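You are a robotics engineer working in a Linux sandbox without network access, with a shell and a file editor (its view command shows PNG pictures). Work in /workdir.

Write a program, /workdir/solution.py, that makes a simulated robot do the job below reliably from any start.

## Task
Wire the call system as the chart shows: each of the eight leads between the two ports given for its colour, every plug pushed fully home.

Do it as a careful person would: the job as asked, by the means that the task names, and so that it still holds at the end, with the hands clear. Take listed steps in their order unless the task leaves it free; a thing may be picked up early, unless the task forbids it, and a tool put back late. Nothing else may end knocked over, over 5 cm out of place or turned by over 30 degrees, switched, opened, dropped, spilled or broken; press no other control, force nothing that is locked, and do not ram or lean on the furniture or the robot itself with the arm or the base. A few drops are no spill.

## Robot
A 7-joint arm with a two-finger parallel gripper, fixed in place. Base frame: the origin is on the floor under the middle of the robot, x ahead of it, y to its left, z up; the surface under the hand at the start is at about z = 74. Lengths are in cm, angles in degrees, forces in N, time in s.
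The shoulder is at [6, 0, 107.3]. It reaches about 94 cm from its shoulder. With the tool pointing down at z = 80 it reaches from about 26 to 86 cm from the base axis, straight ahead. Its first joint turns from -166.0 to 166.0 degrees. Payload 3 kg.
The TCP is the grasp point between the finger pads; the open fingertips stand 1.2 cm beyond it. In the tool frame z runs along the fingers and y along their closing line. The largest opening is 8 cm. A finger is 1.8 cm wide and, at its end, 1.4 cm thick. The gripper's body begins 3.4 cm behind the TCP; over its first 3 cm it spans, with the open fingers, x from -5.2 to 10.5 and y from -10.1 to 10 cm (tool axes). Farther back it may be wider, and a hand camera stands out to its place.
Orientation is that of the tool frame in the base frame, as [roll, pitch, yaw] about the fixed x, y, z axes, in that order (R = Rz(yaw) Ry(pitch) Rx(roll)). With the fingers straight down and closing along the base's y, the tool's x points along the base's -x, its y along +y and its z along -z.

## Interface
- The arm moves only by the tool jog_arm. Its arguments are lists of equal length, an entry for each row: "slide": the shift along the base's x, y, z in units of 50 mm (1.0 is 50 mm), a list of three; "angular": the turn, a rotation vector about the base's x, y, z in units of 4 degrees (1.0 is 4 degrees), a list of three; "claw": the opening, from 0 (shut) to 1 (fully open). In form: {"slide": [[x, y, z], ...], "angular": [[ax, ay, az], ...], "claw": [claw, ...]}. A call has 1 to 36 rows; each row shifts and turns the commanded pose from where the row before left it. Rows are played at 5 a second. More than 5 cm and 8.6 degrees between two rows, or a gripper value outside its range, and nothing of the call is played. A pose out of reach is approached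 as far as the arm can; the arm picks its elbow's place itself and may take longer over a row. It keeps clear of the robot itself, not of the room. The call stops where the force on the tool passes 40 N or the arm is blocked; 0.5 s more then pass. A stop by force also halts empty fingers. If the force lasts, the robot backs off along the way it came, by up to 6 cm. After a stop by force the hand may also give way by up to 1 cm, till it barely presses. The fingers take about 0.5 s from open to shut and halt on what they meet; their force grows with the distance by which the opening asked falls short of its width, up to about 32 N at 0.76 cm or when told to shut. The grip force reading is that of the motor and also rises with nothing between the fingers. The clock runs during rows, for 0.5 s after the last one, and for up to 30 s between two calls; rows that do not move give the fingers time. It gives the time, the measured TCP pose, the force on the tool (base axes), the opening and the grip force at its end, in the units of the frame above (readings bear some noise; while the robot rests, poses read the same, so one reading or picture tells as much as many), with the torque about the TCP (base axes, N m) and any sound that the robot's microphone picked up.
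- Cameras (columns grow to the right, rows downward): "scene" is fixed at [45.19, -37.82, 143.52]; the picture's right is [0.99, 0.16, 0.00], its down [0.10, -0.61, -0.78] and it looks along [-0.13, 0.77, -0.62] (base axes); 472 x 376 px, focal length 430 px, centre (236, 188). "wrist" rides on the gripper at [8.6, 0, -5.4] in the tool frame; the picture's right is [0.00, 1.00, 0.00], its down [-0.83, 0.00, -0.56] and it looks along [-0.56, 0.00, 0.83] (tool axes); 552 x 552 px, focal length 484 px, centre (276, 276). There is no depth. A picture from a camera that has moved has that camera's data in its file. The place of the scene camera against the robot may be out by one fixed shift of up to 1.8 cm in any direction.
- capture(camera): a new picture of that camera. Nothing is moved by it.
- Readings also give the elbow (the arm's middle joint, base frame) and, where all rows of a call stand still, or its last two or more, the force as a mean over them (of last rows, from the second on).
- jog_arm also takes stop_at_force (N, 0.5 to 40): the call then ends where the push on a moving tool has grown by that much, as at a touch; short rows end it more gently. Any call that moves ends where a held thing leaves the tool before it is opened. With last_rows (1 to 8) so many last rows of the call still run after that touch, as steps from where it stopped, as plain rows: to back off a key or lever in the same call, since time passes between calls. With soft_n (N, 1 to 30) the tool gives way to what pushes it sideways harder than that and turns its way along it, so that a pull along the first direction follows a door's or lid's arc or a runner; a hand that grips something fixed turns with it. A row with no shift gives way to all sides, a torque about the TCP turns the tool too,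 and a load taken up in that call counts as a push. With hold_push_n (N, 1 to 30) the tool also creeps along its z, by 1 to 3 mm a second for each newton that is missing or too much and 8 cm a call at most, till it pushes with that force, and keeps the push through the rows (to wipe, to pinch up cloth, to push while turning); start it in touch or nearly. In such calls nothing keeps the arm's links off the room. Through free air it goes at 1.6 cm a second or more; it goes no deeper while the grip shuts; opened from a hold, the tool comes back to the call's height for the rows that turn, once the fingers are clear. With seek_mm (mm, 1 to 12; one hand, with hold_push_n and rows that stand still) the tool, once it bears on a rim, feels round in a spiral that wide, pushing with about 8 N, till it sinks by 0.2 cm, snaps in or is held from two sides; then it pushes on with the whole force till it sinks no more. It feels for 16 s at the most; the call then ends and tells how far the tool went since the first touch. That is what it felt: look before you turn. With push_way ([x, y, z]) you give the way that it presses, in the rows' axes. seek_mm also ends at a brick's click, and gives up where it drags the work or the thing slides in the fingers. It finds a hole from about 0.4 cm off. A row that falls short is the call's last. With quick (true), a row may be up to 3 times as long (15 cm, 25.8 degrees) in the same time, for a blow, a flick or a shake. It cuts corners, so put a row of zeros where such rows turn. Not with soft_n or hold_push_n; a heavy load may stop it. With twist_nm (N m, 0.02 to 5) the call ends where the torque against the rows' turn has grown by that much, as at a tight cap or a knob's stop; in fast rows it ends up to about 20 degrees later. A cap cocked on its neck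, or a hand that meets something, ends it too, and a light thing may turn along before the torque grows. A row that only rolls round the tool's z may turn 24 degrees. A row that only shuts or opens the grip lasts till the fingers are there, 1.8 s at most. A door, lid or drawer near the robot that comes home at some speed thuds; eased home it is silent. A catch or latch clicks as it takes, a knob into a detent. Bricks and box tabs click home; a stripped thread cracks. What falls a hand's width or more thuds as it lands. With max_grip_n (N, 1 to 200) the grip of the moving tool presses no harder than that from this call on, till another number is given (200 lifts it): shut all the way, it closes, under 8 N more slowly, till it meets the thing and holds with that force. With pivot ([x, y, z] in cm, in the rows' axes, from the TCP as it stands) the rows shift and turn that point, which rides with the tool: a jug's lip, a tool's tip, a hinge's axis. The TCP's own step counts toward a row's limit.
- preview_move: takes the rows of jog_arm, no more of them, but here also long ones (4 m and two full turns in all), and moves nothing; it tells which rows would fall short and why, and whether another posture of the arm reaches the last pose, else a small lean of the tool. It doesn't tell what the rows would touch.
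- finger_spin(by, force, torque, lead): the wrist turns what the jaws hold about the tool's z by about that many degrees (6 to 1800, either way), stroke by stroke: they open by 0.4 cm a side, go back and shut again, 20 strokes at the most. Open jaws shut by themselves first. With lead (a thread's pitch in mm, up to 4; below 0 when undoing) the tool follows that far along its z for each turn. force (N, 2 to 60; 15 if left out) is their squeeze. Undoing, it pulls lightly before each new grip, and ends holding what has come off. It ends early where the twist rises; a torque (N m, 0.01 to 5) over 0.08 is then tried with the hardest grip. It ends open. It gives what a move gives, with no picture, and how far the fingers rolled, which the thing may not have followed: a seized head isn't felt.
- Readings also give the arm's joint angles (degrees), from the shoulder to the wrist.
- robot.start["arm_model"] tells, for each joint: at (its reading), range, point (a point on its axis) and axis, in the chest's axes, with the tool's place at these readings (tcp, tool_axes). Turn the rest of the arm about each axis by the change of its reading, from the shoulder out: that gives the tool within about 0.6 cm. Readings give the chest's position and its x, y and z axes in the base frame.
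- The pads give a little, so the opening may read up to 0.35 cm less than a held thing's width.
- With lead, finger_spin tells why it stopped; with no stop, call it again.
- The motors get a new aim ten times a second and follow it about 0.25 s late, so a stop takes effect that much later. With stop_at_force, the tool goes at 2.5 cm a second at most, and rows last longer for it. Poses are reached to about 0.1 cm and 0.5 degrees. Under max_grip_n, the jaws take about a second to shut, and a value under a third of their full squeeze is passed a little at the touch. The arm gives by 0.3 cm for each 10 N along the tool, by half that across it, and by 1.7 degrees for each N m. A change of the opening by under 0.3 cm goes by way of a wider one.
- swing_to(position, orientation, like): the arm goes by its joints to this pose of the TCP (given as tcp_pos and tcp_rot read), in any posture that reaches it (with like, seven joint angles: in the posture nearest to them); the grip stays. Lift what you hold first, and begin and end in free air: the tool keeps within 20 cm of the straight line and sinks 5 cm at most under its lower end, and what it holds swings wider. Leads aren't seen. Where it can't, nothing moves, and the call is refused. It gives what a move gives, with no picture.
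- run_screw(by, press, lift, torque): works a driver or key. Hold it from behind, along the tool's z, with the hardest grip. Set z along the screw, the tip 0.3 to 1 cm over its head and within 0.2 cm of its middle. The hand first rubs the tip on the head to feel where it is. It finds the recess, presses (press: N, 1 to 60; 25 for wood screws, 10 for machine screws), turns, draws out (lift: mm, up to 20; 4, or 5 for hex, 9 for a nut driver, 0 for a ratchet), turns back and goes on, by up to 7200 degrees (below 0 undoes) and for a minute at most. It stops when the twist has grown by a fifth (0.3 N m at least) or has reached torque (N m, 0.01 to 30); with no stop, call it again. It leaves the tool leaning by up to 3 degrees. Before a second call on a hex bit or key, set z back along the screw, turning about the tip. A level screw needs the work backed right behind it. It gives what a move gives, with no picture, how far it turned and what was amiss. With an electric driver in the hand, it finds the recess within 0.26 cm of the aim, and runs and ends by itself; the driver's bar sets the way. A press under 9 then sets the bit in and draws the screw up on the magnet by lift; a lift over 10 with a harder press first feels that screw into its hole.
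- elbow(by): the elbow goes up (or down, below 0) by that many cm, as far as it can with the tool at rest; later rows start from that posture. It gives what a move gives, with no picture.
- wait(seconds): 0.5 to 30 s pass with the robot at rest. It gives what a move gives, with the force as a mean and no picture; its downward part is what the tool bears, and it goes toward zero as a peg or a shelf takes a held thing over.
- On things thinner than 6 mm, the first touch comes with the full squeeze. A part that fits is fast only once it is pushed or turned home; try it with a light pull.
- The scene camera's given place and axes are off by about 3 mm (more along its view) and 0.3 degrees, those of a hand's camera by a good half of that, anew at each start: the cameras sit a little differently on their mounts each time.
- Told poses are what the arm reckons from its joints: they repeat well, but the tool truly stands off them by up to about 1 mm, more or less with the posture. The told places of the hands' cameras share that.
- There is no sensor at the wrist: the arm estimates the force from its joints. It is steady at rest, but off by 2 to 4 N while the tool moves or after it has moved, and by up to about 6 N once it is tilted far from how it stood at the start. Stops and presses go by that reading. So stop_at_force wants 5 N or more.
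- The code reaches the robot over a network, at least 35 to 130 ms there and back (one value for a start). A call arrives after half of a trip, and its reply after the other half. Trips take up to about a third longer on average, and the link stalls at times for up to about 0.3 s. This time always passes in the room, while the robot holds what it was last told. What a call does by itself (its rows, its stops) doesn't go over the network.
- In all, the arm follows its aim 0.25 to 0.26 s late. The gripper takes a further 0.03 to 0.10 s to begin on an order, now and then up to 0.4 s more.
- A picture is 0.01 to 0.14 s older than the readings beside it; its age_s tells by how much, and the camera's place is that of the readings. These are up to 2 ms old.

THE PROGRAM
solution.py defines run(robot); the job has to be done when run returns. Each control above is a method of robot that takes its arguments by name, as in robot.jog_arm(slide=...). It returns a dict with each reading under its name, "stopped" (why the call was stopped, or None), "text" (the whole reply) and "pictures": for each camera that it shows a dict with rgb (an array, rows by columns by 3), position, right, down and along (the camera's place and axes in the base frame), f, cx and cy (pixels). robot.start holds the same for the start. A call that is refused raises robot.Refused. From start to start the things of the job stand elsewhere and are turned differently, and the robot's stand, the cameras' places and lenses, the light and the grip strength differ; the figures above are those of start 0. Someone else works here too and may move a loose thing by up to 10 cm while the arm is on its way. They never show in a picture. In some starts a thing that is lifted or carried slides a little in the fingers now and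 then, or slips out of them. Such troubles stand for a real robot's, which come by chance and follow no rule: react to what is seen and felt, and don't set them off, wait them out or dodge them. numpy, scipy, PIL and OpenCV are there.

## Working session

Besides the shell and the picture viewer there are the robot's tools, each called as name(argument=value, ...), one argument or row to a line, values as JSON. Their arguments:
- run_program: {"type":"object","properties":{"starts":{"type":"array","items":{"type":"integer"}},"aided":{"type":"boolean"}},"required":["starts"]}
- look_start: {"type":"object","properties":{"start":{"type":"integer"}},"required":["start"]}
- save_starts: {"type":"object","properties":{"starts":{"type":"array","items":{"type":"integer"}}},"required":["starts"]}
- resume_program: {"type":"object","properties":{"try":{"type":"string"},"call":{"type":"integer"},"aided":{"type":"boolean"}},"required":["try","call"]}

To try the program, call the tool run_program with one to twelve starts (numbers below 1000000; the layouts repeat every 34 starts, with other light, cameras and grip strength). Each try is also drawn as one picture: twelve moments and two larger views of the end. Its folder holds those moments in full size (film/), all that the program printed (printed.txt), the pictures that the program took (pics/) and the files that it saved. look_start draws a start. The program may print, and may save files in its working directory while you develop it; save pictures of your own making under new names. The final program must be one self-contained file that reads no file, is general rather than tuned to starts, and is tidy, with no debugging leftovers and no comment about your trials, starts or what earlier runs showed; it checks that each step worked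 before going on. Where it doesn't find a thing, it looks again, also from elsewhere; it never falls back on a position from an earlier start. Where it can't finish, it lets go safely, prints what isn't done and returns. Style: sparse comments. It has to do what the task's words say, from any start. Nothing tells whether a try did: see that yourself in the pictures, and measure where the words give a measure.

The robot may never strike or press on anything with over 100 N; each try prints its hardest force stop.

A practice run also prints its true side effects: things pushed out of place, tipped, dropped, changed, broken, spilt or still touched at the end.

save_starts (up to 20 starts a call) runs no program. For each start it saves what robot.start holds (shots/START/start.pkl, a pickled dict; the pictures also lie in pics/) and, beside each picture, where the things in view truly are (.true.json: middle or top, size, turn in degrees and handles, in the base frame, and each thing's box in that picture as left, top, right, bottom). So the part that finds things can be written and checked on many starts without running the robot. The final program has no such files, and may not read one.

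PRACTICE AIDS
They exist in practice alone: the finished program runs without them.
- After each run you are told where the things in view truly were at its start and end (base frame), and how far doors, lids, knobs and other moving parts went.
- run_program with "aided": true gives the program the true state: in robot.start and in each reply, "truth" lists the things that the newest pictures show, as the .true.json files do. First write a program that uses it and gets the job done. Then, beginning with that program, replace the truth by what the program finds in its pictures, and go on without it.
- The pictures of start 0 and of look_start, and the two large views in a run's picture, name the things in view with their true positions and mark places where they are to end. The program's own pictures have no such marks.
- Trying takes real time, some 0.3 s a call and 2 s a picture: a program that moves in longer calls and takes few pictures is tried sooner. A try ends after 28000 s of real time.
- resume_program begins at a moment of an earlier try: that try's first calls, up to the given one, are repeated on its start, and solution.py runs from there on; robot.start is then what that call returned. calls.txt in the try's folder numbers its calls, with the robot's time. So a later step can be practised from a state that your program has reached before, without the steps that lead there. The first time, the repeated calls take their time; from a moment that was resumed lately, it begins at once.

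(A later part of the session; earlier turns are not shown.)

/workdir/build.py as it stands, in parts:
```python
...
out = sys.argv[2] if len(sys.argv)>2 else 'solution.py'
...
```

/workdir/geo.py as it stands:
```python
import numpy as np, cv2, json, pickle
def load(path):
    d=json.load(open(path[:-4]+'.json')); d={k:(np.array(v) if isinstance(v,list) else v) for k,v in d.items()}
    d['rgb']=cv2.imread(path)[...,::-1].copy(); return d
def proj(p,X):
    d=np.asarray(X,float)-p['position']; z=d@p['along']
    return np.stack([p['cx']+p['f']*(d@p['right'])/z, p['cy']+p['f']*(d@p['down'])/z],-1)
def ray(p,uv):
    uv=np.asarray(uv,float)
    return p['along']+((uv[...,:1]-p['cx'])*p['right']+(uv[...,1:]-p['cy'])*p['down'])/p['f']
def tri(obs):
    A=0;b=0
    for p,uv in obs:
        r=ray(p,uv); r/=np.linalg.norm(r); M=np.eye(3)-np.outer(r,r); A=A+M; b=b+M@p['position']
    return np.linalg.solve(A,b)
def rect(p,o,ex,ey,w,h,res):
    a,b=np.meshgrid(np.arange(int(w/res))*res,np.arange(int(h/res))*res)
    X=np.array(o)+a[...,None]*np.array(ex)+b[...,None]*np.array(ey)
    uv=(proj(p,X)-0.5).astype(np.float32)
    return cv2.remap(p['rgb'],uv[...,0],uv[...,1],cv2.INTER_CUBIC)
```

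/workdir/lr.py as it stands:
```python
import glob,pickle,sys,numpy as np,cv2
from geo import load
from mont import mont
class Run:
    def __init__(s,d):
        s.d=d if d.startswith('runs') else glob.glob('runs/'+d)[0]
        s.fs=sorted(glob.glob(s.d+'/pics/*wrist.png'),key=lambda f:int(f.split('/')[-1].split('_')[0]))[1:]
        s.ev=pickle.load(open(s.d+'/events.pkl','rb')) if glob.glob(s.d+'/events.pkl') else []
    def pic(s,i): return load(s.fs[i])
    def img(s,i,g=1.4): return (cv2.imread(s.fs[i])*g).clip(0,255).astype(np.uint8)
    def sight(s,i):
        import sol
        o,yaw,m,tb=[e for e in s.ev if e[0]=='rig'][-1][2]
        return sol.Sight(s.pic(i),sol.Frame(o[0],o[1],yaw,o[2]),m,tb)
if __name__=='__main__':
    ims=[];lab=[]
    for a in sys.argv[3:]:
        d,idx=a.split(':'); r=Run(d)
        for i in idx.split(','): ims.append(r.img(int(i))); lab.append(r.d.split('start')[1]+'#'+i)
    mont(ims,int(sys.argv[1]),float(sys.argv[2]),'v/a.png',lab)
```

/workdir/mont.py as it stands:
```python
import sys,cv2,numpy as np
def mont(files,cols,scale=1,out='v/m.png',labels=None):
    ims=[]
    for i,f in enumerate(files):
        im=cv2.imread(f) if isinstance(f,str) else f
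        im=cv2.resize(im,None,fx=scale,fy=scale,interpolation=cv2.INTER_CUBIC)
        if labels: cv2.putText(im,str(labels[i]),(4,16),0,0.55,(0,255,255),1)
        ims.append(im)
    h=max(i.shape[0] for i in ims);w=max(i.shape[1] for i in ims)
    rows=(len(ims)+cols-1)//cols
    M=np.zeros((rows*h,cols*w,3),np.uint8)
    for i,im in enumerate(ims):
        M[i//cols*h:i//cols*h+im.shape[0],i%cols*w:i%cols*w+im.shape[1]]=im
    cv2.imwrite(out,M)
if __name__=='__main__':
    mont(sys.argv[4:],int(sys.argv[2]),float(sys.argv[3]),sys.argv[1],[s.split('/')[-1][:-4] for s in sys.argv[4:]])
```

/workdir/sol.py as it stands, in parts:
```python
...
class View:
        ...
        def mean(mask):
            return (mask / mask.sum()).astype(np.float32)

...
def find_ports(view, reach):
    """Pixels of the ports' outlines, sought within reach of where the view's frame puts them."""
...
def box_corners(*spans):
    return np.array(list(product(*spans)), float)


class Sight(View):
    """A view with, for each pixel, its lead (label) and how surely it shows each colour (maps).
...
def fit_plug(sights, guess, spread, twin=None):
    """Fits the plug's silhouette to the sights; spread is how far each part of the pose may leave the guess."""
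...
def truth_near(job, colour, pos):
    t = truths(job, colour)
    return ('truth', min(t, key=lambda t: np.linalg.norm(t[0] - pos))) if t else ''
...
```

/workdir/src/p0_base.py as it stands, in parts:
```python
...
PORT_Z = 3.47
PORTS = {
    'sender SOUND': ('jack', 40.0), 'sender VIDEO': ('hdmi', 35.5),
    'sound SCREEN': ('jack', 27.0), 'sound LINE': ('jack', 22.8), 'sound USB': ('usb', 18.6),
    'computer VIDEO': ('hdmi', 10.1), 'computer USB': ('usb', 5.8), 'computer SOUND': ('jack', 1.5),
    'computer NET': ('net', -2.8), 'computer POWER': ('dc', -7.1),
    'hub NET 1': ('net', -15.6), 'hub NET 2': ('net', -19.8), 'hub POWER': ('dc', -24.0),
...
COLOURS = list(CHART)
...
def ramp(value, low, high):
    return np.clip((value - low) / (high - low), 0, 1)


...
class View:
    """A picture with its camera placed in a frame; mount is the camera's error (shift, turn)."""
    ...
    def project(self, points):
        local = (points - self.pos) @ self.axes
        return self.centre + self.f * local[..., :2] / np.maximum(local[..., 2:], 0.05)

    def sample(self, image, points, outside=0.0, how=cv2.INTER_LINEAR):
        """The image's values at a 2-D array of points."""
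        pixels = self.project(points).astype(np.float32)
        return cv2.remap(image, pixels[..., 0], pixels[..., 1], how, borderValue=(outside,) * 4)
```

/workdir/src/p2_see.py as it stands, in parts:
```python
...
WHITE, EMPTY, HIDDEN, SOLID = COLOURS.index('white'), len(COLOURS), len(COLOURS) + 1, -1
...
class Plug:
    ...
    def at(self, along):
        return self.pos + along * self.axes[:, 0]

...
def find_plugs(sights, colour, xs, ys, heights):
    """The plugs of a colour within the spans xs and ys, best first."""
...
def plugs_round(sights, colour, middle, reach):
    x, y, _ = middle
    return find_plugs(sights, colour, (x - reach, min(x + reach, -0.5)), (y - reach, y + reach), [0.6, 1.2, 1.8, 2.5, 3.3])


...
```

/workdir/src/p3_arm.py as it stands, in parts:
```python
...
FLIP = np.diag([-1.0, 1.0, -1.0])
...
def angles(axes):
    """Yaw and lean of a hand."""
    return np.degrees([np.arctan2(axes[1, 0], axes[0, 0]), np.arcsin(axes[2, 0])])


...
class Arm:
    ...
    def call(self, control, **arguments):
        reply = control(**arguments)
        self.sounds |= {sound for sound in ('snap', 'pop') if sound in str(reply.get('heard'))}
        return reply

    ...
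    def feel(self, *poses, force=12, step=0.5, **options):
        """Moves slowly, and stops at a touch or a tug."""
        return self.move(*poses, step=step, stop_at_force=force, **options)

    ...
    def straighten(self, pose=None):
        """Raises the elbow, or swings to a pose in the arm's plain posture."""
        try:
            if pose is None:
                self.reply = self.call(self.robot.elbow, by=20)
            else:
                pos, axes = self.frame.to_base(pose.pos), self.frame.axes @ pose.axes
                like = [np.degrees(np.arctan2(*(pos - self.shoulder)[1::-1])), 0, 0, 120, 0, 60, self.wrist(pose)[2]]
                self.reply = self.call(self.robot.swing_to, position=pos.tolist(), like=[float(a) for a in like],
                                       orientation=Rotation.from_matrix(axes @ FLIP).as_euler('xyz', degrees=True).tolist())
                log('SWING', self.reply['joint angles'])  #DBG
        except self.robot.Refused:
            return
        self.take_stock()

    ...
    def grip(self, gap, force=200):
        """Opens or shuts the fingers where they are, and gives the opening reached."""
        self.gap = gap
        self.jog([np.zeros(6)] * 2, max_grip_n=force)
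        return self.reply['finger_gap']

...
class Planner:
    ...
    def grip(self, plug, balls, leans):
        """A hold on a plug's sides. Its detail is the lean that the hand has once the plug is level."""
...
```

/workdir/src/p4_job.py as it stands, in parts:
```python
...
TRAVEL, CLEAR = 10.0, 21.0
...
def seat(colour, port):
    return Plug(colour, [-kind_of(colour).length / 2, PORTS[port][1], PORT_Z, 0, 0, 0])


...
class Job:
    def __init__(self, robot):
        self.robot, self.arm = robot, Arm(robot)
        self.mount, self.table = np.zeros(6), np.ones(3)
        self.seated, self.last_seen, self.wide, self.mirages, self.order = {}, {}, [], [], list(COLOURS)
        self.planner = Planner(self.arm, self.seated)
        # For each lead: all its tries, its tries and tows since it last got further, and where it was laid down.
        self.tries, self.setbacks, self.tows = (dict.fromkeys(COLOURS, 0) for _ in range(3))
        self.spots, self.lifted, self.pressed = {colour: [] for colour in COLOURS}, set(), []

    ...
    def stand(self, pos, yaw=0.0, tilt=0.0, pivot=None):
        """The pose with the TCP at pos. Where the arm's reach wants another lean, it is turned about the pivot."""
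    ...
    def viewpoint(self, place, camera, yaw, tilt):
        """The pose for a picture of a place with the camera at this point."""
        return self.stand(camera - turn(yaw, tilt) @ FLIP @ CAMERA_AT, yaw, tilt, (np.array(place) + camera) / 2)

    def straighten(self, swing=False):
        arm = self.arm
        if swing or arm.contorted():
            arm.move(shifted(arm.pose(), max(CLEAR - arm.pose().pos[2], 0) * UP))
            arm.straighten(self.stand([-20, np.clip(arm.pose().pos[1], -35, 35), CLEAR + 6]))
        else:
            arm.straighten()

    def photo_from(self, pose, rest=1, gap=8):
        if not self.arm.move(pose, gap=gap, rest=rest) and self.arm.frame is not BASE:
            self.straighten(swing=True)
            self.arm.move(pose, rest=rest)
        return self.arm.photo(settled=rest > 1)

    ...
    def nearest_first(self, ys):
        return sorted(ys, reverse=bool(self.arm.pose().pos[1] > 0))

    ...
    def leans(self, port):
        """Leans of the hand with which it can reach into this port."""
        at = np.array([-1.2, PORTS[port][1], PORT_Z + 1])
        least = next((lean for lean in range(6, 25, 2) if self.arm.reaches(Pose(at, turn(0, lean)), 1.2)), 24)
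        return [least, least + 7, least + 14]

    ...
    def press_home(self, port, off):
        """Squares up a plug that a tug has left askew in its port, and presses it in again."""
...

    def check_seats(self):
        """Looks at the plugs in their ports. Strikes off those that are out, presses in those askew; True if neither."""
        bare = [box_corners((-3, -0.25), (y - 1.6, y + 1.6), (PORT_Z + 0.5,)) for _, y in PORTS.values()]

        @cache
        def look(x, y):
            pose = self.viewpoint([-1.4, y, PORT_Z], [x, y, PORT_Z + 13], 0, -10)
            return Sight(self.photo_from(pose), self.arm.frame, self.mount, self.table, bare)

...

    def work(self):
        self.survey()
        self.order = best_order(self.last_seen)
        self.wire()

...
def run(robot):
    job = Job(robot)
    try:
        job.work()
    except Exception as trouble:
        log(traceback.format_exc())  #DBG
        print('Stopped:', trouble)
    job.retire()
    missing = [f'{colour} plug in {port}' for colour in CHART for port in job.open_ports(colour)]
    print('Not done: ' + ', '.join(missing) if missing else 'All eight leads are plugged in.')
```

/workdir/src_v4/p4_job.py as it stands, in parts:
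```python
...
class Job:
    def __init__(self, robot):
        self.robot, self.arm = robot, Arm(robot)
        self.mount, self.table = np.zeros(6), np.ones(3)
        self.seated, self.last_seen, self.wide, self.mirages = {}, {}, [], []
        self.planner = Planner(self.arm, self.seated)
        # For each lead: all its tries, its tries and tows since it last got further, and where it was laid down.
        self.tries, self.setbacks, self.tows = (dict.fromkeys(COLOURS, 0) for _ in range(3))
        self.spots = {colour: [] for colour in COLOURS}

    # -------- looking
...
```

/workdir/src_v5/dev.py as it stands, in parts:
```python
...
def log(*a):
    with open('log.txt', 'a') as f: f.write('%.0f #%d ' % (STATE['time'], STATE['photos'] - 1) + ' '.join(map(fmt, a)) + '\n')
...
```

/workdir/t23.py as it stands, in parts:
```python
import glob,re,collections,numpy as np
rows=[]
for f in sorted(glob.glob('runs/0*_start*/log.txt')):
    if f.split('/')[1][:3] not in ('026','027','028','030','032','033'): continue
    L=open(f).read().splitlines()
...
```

```bash
cd /workdir && sed -i "s/not in ('026','027','028','030','032','033')/not in sys.argv[1].split(',')/; s/^import glob/import sys,glob/" t23.py && python3 t23.py 037 | sed -n '1,/^cost/p;/^(/p' | cut -c1-120; grep -A3 '#36 inspect' runs/037_start7/log.txt; python3 lr.py 4 0.7 037_start7:36,37 037_start41:36,37
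```

```text
202 Counter({'seat': 196, 'stop': 2, 'other': 2, 'miss': 2})
along
   -1.2 {'seat': 4, 'miss': 2}
   -1.0 {'seat': 2}
   -0.8 {'seat': 10, 'stop': 1}
   -0.6 {'seat': 9}
   -0.4 {'seat': 154, 'stop': 1, 'other': 2}
   -0.2 {'seat': 1}
   0.0 {'seat': 16}
skew
   0 {'seat': 164, 'stop': 2, 'other': 1, 'miss': 2}
   10 {'seat': 20, 'other': 1}
   20 {'seat': 11}
   30 {'seat': 1}
lean
   6 {'seat': 178, 'stop': 2, 'other': 2}
   13 {'seat': 12}
   20 {'seat': 6, 'miss': 2}
cost
('037_start35', '1117', 'purple', 0.8, -0.45, 0.0, 6, -1.0, 'stop')
('037_start35', '1235', 'purple', 0.18, -0.85, 0.0, 6, -1.0, 'stop')
('037_start40', '914', 'white', 0.04, -0.45, 0.0, 6, 1.55, 'other')
('037_start41', '232', 'orange', 0.45, -1.17, 0.0, 20, 0.2, 'miss')
('037_start41', '1196', 'red', 0.07, -0.45, 12.0, 6, 1.09, 'other')
('037_start7', '242', 'orange', 0.44, -1.17, 0.0, 20, 0.28, 'miss')
231 #36 inspect orange [-5.00 -24.97 0.56 20.94 1.66 5.18] 0.53 
231 #36 grip 0.44 rel [-1.17 0.10 1.16] skew 0.00 gap 2.11 lean 20 entry [0.00 -0.70]
242 #36 take 0.28 [-0.11 0.04 0.08] (-0.10 0.40 1.60)
256 #38 find orange 1 (([-2.96 -24.64 0.59 357.96] 0.70))
```

View /workdir/v/a.png

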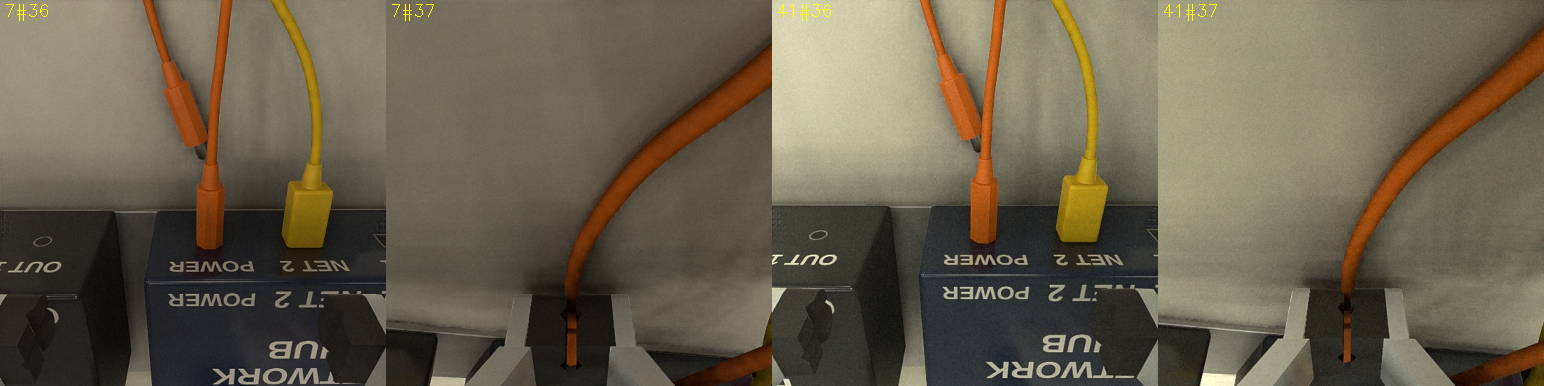

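```bash
cd /workdir && python3 - <<'E'
p='src/p4_job.py'; s=open(p).read()
old=s[s.index("    def check_seats(self"):s.index("    def work(self):")]
new='''    def seatings(self):
        """For each plug that isn't seen to be home: how far its rear end is off its place, or None if it is out."""
        bare = [box_corners((-3, -0.25), (y - 1.6, y + 1.6), (PORT_Z + 0.5,)) for _, y in PORTS.values()]

        @cache
        def look(x, y):
            pose = self.viewpoint([-1.4, y, PORT_Z], [x, y, PORT_Z + 13], 0, -10)
            return Sight(self.photo_from(pose), self.arm.frame, self.mount, self.table, bare)

        self.straighten()
        faults = {}
        for y, port in self.nearest_first([(PORTS[port][1], port) for port in self.seated]):
            home, mark = seat(self.seated[port], port), y // 5 * 5
            for stands in ([(-3.4, mark), (-3.4, mark + 5)], [(-4.5, y - 3), (-4.5, y + 3)]):
                plug = fit_plug([look(*stand) for stand in stands], home, np.array([1, 0.3, 0.3, 10, 10, 3]))
                off = plug.at(-plug.kind.length / 2) - home.at(-plug.kind.length / 2)
                log('seat', port, off, plug.pose[3:5], plug.quality, truth_near(self, home.colour, home.pos))  #DBG
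                if plug.quality > 0.55 and off[0] > -0.25 and np.hypot(*off[1:]) < 0.3:
                    break
            else:
                faults[port] = off if plug.quality > 0.45 and off[0] > -0.8 and np.hypot(*off[1:]) < 1.2 else None
        return faults

    def check_seats(self):
        """Strikes off the plugs that are out, and presses in those that are askew. True if neither was needed."""
        faults = self.seatings()
        self.askew = [port for port, off in faults.items() if off is not None]
        to_press = [port for port in self.askew if self.pressed.count(port) < 2]
        for port in set(faults) - set(self.askew):
            log('UNSEATED', port)  #DBG
            colour = self.seated.pop(port)
            self.last_seen[colour].append(seat(colour, port))
        for port in to_press:
            self.press_home(port, faults[port])
        return len(faults) == len(self.askew) and not to_press

'''
s=s.replace(old,new)
s=s.replace("self.spots, self.lifted, self.pressed = {colour: [] for colour in COLOURS}, set(), []","self.spots = {colour: [] for colour in COLOURS}\n        self.lifted, self.pressed, self.askew = set(), [], []")
s=s.replace("""    print('Not done: ' + ', '.join(missing) if missing else 'All eight leads are plugged in.')
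""","""    print('Not done: ' + ', '.join(missing) if missing else 'All eight leads are plugged in.')
    if job.askew:
        print('Pressed home, but still a little askew:', ', '.join(job.askew))
""")
open(p,'w').write(s)
E
python3 build.py final fin.py; python3 -m pyflakes fin.py 2>&1 | head; awk 'length>120{print FILENAME":"FNR": "length}' src/p*.py | wc -l; grep -v '#DBG' -n src/p*.py | awk '{l=$0; sub(/^[^:]*:[^:]*:/,"",l); if(length(l)>120) print $0}'
```

```text
python3.13: No module named pyflakes
14
src/p2_see.py:37:        vivid = cv2.dilate((np.maximum(sum(self.maps.values()), saturation > 0.07) > 0.15).astype(np.uint8), np.ones((5, 5)))
src/p2_see.py:58:                cv2.fillConvexPoly(mask, cv2.convexHull(self.project(corners).clip(-2e4, 2e4).round().astype(np.int32)), 1)
src/p2_see.py:210:        points = paths[:, -1:, :3] + 0.5 * np.stack([np.cos(yaw) * np.cos(pitch), np.sin(yaw) * np.cos(pitch), np.sin(pitch)], -1)
src/p2_see.py:253:    return find_plugs(sights, colour, (x - reach, min(x + reach, -0.5)), (y - reach, y + reach), [0.6, 1.2, 1.8, 2.5, 3.3])
src/p3_arm.py:106:                                       orientation=Rotation.from_matrix(axes @ FLIP).as_euler('xyz', degrees=True).tolist())
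src/p3_arm.py:224:                cost = (0.012 * (lean - leans[0]) + (skew / 45) ** 2 + 0.5 * (along + 0.35) ** 2 + 0.4 * abs(high - 0.28)
src/p3_arm.py:239:            if seen[:i + 3].mean() < 0.5 or seen[max(i - 1, 0):i + 2].min() < 0.3 or np.linalg.norm(line[i] - middle) > 4:
src/p4_job.py:26:            harm[i, j] += ramp(np.linalg.norm(loop - plug.pos[:2], axis=1).min(), 3.5, 1.5) * (1 + ramp(plug.pos[0], -12, -6))
src/p4_job.py:118:        close = [self.photo_from(self.stand([x, y + 0.7 * attempt, z - attempt], yaw), rest=3) for x, y, z, yaw in stands]
src/p4_job.py:122:            sightings = [(p, found) for p in close for found in [find_ports(View(p, frame, self.mount), reach)] if found]
src/p4_job.py:198:        labels = np.array([s.sample(s.label, np.stack([x, y, 0 * x + 0.5], -1), HIDDEN, cv2.INTER_NEAREST) for s in self.wide])
src/p4_job.py:214:            crossed = np.mean([map_coordinates(traps, 4 * (origin + t * way), order=0) for t in np.linspace(0.2, 1.1, 25)], 0)
src/p4_job.py:242:            if arm.feel(clear, *(self.stand([x + ahead, y, h], *angles(clear.axes)) for h in (min(z + 7, CLEAR), CLEAR)), force=8):
src/p4_job.py:386:        """Turns flat a plug that the fingers have caught by two corners, by pressing it on the table in a light grip."""
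```

```bash
cd /workdir && python3 - <<'E'
def rep(p,pairs):
    s=open(p).read()
    for a,b in pairs:
        assert s.count(a)==1,(p,a,s.count(a))
        s=s.replace(a,b)
    open(p,'w').write(s)
rep('src/p2_see.py',[
("        vivid = cv2.dilate((np.maximum(sum(self.maps.values()), saturation > 0.07) > 0.15).astype(np.uint8), np.ones((5, 5)))\n",
 "        vivid = cv2.dilate(((sum(self.maps.values()) > 0.15) | (saturation > 0.07)).astype(np.uint8), np.ones((5, 5)))\n"),
("                cv2.fillConvexPoly(mask, cv2.convexHull(self.project(corners).clip(-2e4, 2e4).round().astype(np.int32)), 1)\n",
 "                pixels = self.project(corners).clip(-2e4, 2e4).round().astype(np.int32)\n                cv2.fillConvexPoly(mask, cv2.convexHull(pixels), 1)\n"),
("        points = paths[:, -1:, :3] + 0.5 * np.stack([np.cos(yaw) * np.cos(pitch), np.sin(yaw) * np.cos(pitch), np.sin(pitch)], -1)\n",
 "        ahead = np.stack([np.cos(yaw) * np.cos(pitch), np.sin(yaw) * np.cos(pitch), np.sin(pitch)], -1)\n        points = paths[:, -1:, :3] + 0.5 * ahead\n"),
("""    x, y, _ = middle
    return find_plugs(sights, colour, (x - reach, min(x + reach, -0.5)), (y - reach, y + reach), [0.6, 1.2, 1.8, 2.5, 3.3])
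""","""    (x, y, _), heights = middle, [0.6, 1.2, 1.8, 2.5, 3.3]
    return find_plugs(sights, colour, (x - reach, min(x + reach, -0.5)), (y - reach, y + reach), heights)
""")])
rep('src/p3_arm.py',[
("""                self.reply = self.call(self.robot.swing_to, position=pos.tolist(), like=[float(a) for a in like],
                                       orientation=Rotation.from_matrix(axes @ FLIP).as_euler('xyz', degrees=True).tolist())
""","""                orientation = Rotation.from_matrix(axes @ FLIP).as_euler('xyz', degrees=True)
                self.reply = self.call(self.robot.swing_to, position=pos.tolist(), orientation=orientation.tolist(),
                                       like=[float(a) for a in like])
"""),
("""                cost = (0.012 * (lean - leans[0]) + (skew / 45) ** 2 + 0.5 * (along + 0.35) ** 2 + 0.4 * abs(high - 0.28)
                        + 0.5 * abs(room - 0.5) + 0.3 * np.sin(roll) ** 2 + ramp(bite, 0.05, -0.25))
""","""                cost = (0.012 * (lean - leans[0]) + (skew / 45) ** 2 + 0.5 * (along + 0.35) ** 2
                        + 0.4 * abs(high - 0.28) + 0.5 * abs(room - 0.5) + 0.3 * np.sin(roll) ** 2
                        + ramp(bite, 0.05, -0.25))
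"""),
("""            if seen[:i + 3].mean() < 0.5 or seen[max(i - 1, 0):i + 2].min() < 0.3 or np.linalg.norm(line[i] - middle) > 4:
""","""            doubtful = seen[:i + 3].mean() < 0.5 or seen[max(i - 1, 0):i + 2].min() < 0.3
            if doubtful or np.linalg.norm(line[i] - middle) > 4:
""")])
rep('src/p4_job.py',[
("""            harm[i, j] += ramp(np.linalg.norm(loop - plug.pos[:2], axis=1).min(), 3.5, 1.5) * (1 + ramp(plug.pos[0], -12, -6))
""","""            apart = np.linalg.norm(loop - plug.pos[:2], axis=1).min()
            harm[i, j] += ramp(apart, 3.5, 1.5) * (1 + ramp(plug.pos[0], -12, -6))
"""),
("""        close = [self.photo_from(self.stand([x, y + 0.7 * attempt, z - attempt], yaw), rest=3) for x, y, z, yaw in stands]
""","""        close = [self.photo_from(self.stand([x, y + 0.7 * attempt, z - attempt], yaw), rest=3)
                 for x, y, z, yaw in stands]
"""),
("""            sightings = [(p, found) for p in close for found in [find_ports(View(p, frame, self.mount), reach)] if found]
""","""            sightings = [(p, found) for p in close if (found := find_ports(View(p, frame, self.mount), reach))]
"""),
("""        labels = np.array([s.sample(s.label, np.stack([x, y, 0 * x + 0.5], -1), HIDDEN, cv2.INTER_NEAREST) for s in self.wide])
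""","""        floor = np.stack([x, y, 0 * x + 0.5], -1)
        labels = np.array([s.sample(s.label, floor, HIDDEN, cv2.INTER_NEAREST) for s in self.wide])
"""),
("""            crossed = np.mean([map_coordinates(traps, 4 * (origin + t * way), order=0) for t in np.linspace(0.2, 1.1, 25)], 0)
""","""            crossed = np.mean([map_coordinates(traps, 4 * (origin + t * way), order=0)
                               for t in np.linspace(0.2, 1.1, 25)], 0)
"""),
("""            if arm.feel(clear, *(self.stand([x + ahead, y, h], *angles(clear.axes)) for h in (min(z + 7, CLEAR), CLEAR)), force=8):
""","""            rise = [self.stand([x + ahead, y, height], *angles(clear.axes)) for height in (min(z + 7, CLEAR), CLEAR)]
            if arm.feel(clear, *rise, force=8):
"""),
("Turns flat a plug that the fingers have caught by two corners, by pressing it on the table in a light grip.","Turns flat a plug that is caught by two corners, by pressing it on the table in a light grip."),
])
E
python3 build.py final fin.py; awk 'length>120{print FNR": "length}' fin.py; wc -l fin.py; sed -n '/^    def take_seated/,$p' fin.py
```

```text
1334 fin.py
    def take_seated(self, port, off=np.zeros(3)):
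        """Grips a plug that is in its port, with its rear end so far off its place. Gives the hold, or None."""
        colour = self.seated.pop(port)
        plug, width = Plug(colour, seat(colour, port).pose + [min(off[0], 0), 0, 0, 0, 0, 0]), kind_of(colour).width
        hold = self.planner.grip(plug, self.obstacles(self.look_at(plug.pos), plug, plug.pos), self.leans(port))
        held = hold.cost < 2 and self.take(hold._replace(gap=hold.gap + 1.5 * abs(off[1])), width - 0.17, width + 0.1)
        self.seated[port] = colour
        return hold if held else None

    def press_home(self, port, off):
        """Squares up a plug that a tug has left askew in its port, and presses it in again."""
        arm = self.arm
        self.pressed.append(port)
        if self.take_seated(port, off):
            arm.move(shifted(arm.pose(), -0.7 * off[2] * UP), rest=1)
            arm.jog([np.zeros(6)] * 8, hold_push_n=16, push_way=arm.frame.axes[:, 0].tolist())
            arm.take_stock()
            self.let_go(kind_of(self.seated[port]).width + 1.1)

    def pull_out(self, colour, port):
        """Takes a plug out of its port again and lays it well back. True if that was done."""
        arm, kind = self.arm, kind_of(colour)
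        self.wide = [self.sight(self.overview(np.clip(PORTS[port][1] + y, -44, 44), -21)) for y in (-10, 10)]
        hold = self.take_seated(port)
        if hold is None:
            return False
        del self.seated[port]
        arm.feel(shifted(arm.pose(), [-kind.tip - 1.5, 0, 0]), force=35, step=0.3)
        arm.heard('pop')
        arm.feel(shifted(arm.pose(), [-4, 0, 2]), force=8)
        if len(self.open_ports(colour)) == 2:
            self.lift_out(colour, port, hold.detail)
        height = hold.pose.pos[2] - PORT_Z + kind.height / 2 + 0.3
        place = self.lay_down(colour, port, 0, hold.detail, 0.5, height, kind.width + 1.1, depth=18)
        self.last_seen[colour].append(Plug(colour, [*place, 0, 0, 0]))
        self.order.sort(key=lambda other: other == colour)
        return True

    def push_home(self, home, kind):
        """With the tip before its port, feels for the hole and pushes till the plug snaps in."""
        arm = self.arm
        arm.heard('snap')
        arm.jog([np.zeros(6)] * 4, hold_push_n=16, seek_mm=4, push_way=arm.frame.axes[:, 0].tolist())
        arm.take_stock()
        snapped = arm.heard('snap')
        for _ in range(2):
            if not snapped and home.pos[0] - arm.pose().pos[0] < kind.tip - 0.1:
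                arm.move(shifted(arm.aim_in_frame(), [0.5, 0, 0]), step=0.25, rest=1)
                snapped = arm.heard('snap')
        arm.take_stock()
        return snapped

    def way_out(self, plug, hold, balls):
        """Poses that draw a held plug from under what lies on its nose, and off the rack."""
        length, width, height, tip, _ = plug.kind
        nose, aside = length / 2 + tip, (hold.entry.pos - hold.hover.pos) @ plug.axes[:, 1]
        x, y, z = ((balls[:, :3] - plug.pos) @ plug.axes).T
        over = x[(x > 0) & (x < nose) & (abs(y - aside) < width / 2 + 0.2) & (z > height / 2 - 0.2)]
        back = max(nose + 0.5 - over.min() if len(over) > 10 else 0, plug.at(nose)[0] + 1, 0)
        drawn = shifted(self.arm.pose(), -back * turn(plug.yaw)[:, 0])
        return drawn, shifted(drawn, aside * plug.axes[:, 1] + 1.2 * UP)

    def flatten(self, plug, hold):
        """Turns flat a plug that is caught by two corners, by pressing it on the table in a light grip."""
        arm = self.arm
        arm.grip(hold.gap)
        arm.feel(shifted(hold.pose, 0.4 * UP))
        arm.grip(0, force=3)
        arm.feel(shifted(hold.pose, -0.3 * UP), force=9, step=0.15, rest=1)
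        arm.grip(0)
        return Plug(plug.colour, [*plug.pos[:2], max(plug.pos[2] - 0.3, plug.kind.height / 2), plug.yaw, plug.pitch, 0])

    def carry(self, way, home, kind, all_the_way):
        """Lifts a plug over the other leads to its port's lane, or on to the port; after a snag, by a lower way."""
        arm, (x, y, _) = self.arm, way[-1].pos
        lifted = Pose(np.array([x - 1.5, y, min(7 + 0.25 * abs(home.pos[1] - y), 13.5)]), way[-1].axes)
        lifted = shifted(lifted, [arm.cramp(lifted), 0, 0])
        across = Pose(np.array([np.clip(lifted.pos[0], -13, -8), home.pos[1], max(lifted.pos[2], 8)]), home.axes)
        ready = shifted(home, [-kind.tip - 1.5, 0, 1])
        approach = [shifted(home, [-4.5, 0, 3.5]), ready] if all_the_way else []
        if arm.feel(*way, lifted, across, *approach, rest=2, force=10):
            return True
        if not all_the_way or arm.reply['finger_gap'] < kind.width - 0.25:
            return False
        (x, y, _), axes = arm.pose()
        low = shifted(home, [-6, 0, 1.3])
        return arm.feel(Pose(np.array([min(x, low.pos[0]), y, low.pos[2]]), axes), low, ready, rest=2, force=10)

    def plug_in(self, plug, hold, port, balls):
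        """Takes a plug to its port. If it doesn't go in, gives the place where it was left."""
        arm, kind, lean = self.arm, plug.kind, hold.detail
        if not self.take(hold, kind.height - 0.17, kind.width + (0.3 if kind.outline[1] else 0.1)):
            return plug.pos
        if arm.reply['finger_gap'] > kind.width + 0.06:
            plug = self.flatten(plug, hold)
        # The fingers turn the plug into line and centre it. One that isn't flat is only laid down before its port.
        (pos, axes), thickness = arm.pose(), arm.reply['finger_gap']
        held, flat = (plug.pos - pos) @ axes * [1, 0, 1], -0.17 < thickness - kind.width < 0.1
        home = Pose(seat(plug.colour, port).pos - turn(0, lean) @ held, turn(0, lean))
        carried = thickness > 0.8 and self.carry(self.way_out(plug, hold, balls), home, kind, flat)
        if arm.reply['finger_gap'] < (kind.width if flat else kind.height) - 0.25:
            self.let_go(hold.gap)
            return arm.pose().pos
        if carried and flat:
            arm.move(shifted(home, [-kind.tip - 0.8, 0, 0]), shifted(home, [-kind.tip - 0.5, 0, 0]), step=1, rest=1)
            if self.push_home(home, kind):
                self.seated[port] = plug.colour
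                self.let_go(kind.width + 1.1)
                return None
            clear = shifted(arm.pose(), [-kind.tip - 1.5, 0, 0])
            arm.move(clear, shifted(clear, [-2, 0, 3.5]), step=0.8)
        height = home.pos[2] - PORT_Z + kind.height / 2 + (0.3 if flat else 1.6)
        return self.lay_down(plug.colour, port, 0, lean, 0.5, height, kind.width + 1.1)

    def pair_up(self, colour, plugs):
        """The plugs with their ports, in the order in which to take them."""
        ports = self.open_ports(colour)
        if len(plugs) < len(ports):
            nearest = [(p, min(ports, key=lambda port: abs(PORTS[port][1] - p.pos[1]))) for p in plugs]
            return nearest + [(seat(colour, port), port) for port in ports]

        def risk(pair):
            """The other plug should stay well off the rack, and not get the cable hung or carried over it."""
            (plug, port), other = pair, next((p for p in plugs if p is not pair[0]), pair[0])
            y = PORTS[port][1]
            beyond = (y - other.pos[1]) * np.sign(other.pos[1] - plug.pos[1])
            return other.pos[0] + 0.06 * abs(y - plug.pos[1]) + 2 * ramp(beyond, -4, -2) + 3 * ramp(beyond, 0, 4)

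        return sorted(zip(plugs, ports), key=risk)

    def blocker(self, plug, balls):
        """The port to free for a hemmed-in plug: its twin's at first, later that of the lead which holds it down."""
        near = balls[np.linalg.norm(balls[:, :2] - plug.pos[:2], axis=1) < 2.2, 4]
        blame = {colour: np.sum(near == i) for i, colour in enumerate(COLOURS)}
        blame[plug.colour] = 30 if plug.colour in self.lifted and plug.pos[0] < -6 else np.inf
        return max((port for port, colour in self.seated.items() if blame[colour] >= 30), default=None,
                   key=lambda port: (blame[self.seated[port]], -abs(PORTS[port][1] - plug.pos[1])))

    def options(self, colour):
        """What may be done with the loose plugs of a lead."""
        found, moves = [], []
        for guess, port in self.pair_up(colour, self.find(colour)):
            plug, sights = self.inspect(guess)
            if plug is None or any(np.linalg.norm(plug.pos - other.pos) < 0.9 for other, *_ in found):
                continue
            balls = self.obstacles(sights, plug, plug.pos)
            hold = self.planner.grip(plug, balls, self.leans(port))
            # A plug near the rack is hard to get away once its twin is in.
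            delay = sum(ramp(other.pos[0], -6, -4) for other, *_ in found)
            found.append((plug, port, sights, delay))
            action = partial(self.plug_in, plug, hold, port, balls)
            moves.append(Move(hold.cost + delay, action, False, guess, self.blocker(plug, balls)))
            if hold.cost < 0.8:
                break
        for (plug, port, sights, delay), direct in zip(found, list(moves)):
            if min(move.cost for move in moves) > 1.0:
                hold = self.plan_tow(plug, sights)
                cost = hold.cost + delay + 0.3 + 0.25 * self.tows[colour]
                moves.append(direct._replace(cost=cost, action=partial(self.tow, plug, hold, port), is_tow=True))
        return moves

    def advance(self, colour):
        """Tries to seat one more plug of this lead, or else to get one into the open. False if nothing was tried."""
        limit = 1.2 + 0.4 * self.setbacks[colour]
        self.tries[colour] += 1
        self.setbacks[colour] += 1
        twin = next((port for port in CHART[colour] if port in self.seated), None)
        move = min(self.options(colour), key=lambda move: move.cost, default=Move(np.inf, None, True, None, twin))
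        towed_enough = move.is_tow and self.tows[colour] >= (2 if move.blocker == twin else 3)
        if move.blocker and (towed_enough or move.cost > limit and self.setbacks[colour] > 2):
            if self.pull_out(self.seated[move.blocker], move.blocker):
                self.setbacks[colour] = 1
            self.tows[colour] = 0
        elif move.cost > limit:
            return False
        else:
            place = move.action()
            others = [p for p in self.last_seen[colour] if p is not move.guess]
            self.last_seen[colour] = others + ([] if place is None else [Plug(colour, [*place, 0, 0, 0])])
            if place is None:
                self.tows[colour] = self.setbacks[colour] = 0
        if self.arm.heard('pop'):
            self.check_seats()
        return True

    def seatings(self):
        """For each plug that isn't seen to be home: how far its rear end is off its place, or None if it is out."""
        bare = [box_corners((-3, -0.25), (y - 1.6, y + 1.6), (PORT_Z + 0.5,)) for _, y in PORTS.values()]

        @cache
        def look(x, y):
            pose = self.viewpoint([-1.4, y, PORT_Z], [x, y, PORT_Z + 13], 0, -10)
            return Sight(self.photo_from(pose), self.arm.frame, self.mount, self.table, bare)

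        self.straighten()
        faults = {}
        for y, port in self.nearest_first([(PORTS[port][1], port) for port in self.seated]):
            home, mark = seat(self.seated[port], port), y // 5 * 5
            for stands in ([(-3.4, mark), (-3.4, mark + 5)], [(-4.5, y - 3), (-4.5, y + 3)]):
                plug = fit_plug([look(*stand) for stand in stands], home, np.array([1, 0.3, 0.3, 10, 10, 3]))
                off = plug.at(-plug.kind.length / 2) - home.at(-plug.kind.length / 2)
                if plug.quality > 0.55 and off[0] > -0.25 and np.hypot(*off[1:]) < 0.3:
                    break
            else:
                faults[port] = off if plug.quality > 0.45 and off[0] > -0.8 and np.hypot(*off[1:]) < 1.2 else None
        return faults

    def check_seats(self):
        """Strikes off the plugs that are out, and presses in those that are askew. True if neither was needed."""
        faults = self.seatings()
        self.askew = [port for port, off in faults.items() if off is not None]
        to_press = [port for port in self.askew if self.pressed.count(port) < 2]
        for port in set(faults) - set(self.askew):
            colour = self.seated.pop(port)
            self.last_seen[colour].append(seat(colour, port))
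        for port in to_press:
            self.press_home(port, faults[port])
        return len(faults) == len(self.askew) and not to_press

    def work(self):
        self.survey()
        self.order = best_order(self.last_seen)
        self.wire()

    def wire(self):
        for _ in range(8):
            while waiting := [c for c in self.order if self.open_ports(c) and self.tries[c] < MOST_TRIES]:
                for colour in waiting:
                    for _ in range(8):
                        if not (self.open_ports(colour) and self.advance(colour)):
                            break
            if self.check_seats():
                break

    def retire(self):
        """Sets down what the hand may still have, and takes it clear."""
        arm = self.arm
        if arm.frame is BASE:
            return
        if arm.gap == 0:
            x, y, _ = arm.pose().pos
            arm.feel(Pose(np.array([min(x, -7), y, 2.2]), arm.pose().axes), force=6)
        if arm.pose().pos[2] < TRAVEL - 1 or arm.gap == 0:
            self.let_go(3)
        arm.move(self.stand([-17, np.clip(arm.pose().pos[1], -35, 35), 25]))


def run(robot):
    job = Job(robot)
    try:
        job.work()
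    except Exception as trouble:
        print('Stopped:', trouble)
    job.retire()
    missing = [f'{colour} plug in {port}' for colour in CHART for port in job.open_ports(colour)]
    print('Not done: ' + ', '.join(missing) if missing else 'All eight leads are plugged in.')
    if job.askew:
        print('Pressed home, but still a little askew:', ', '.join(job.askew))
```

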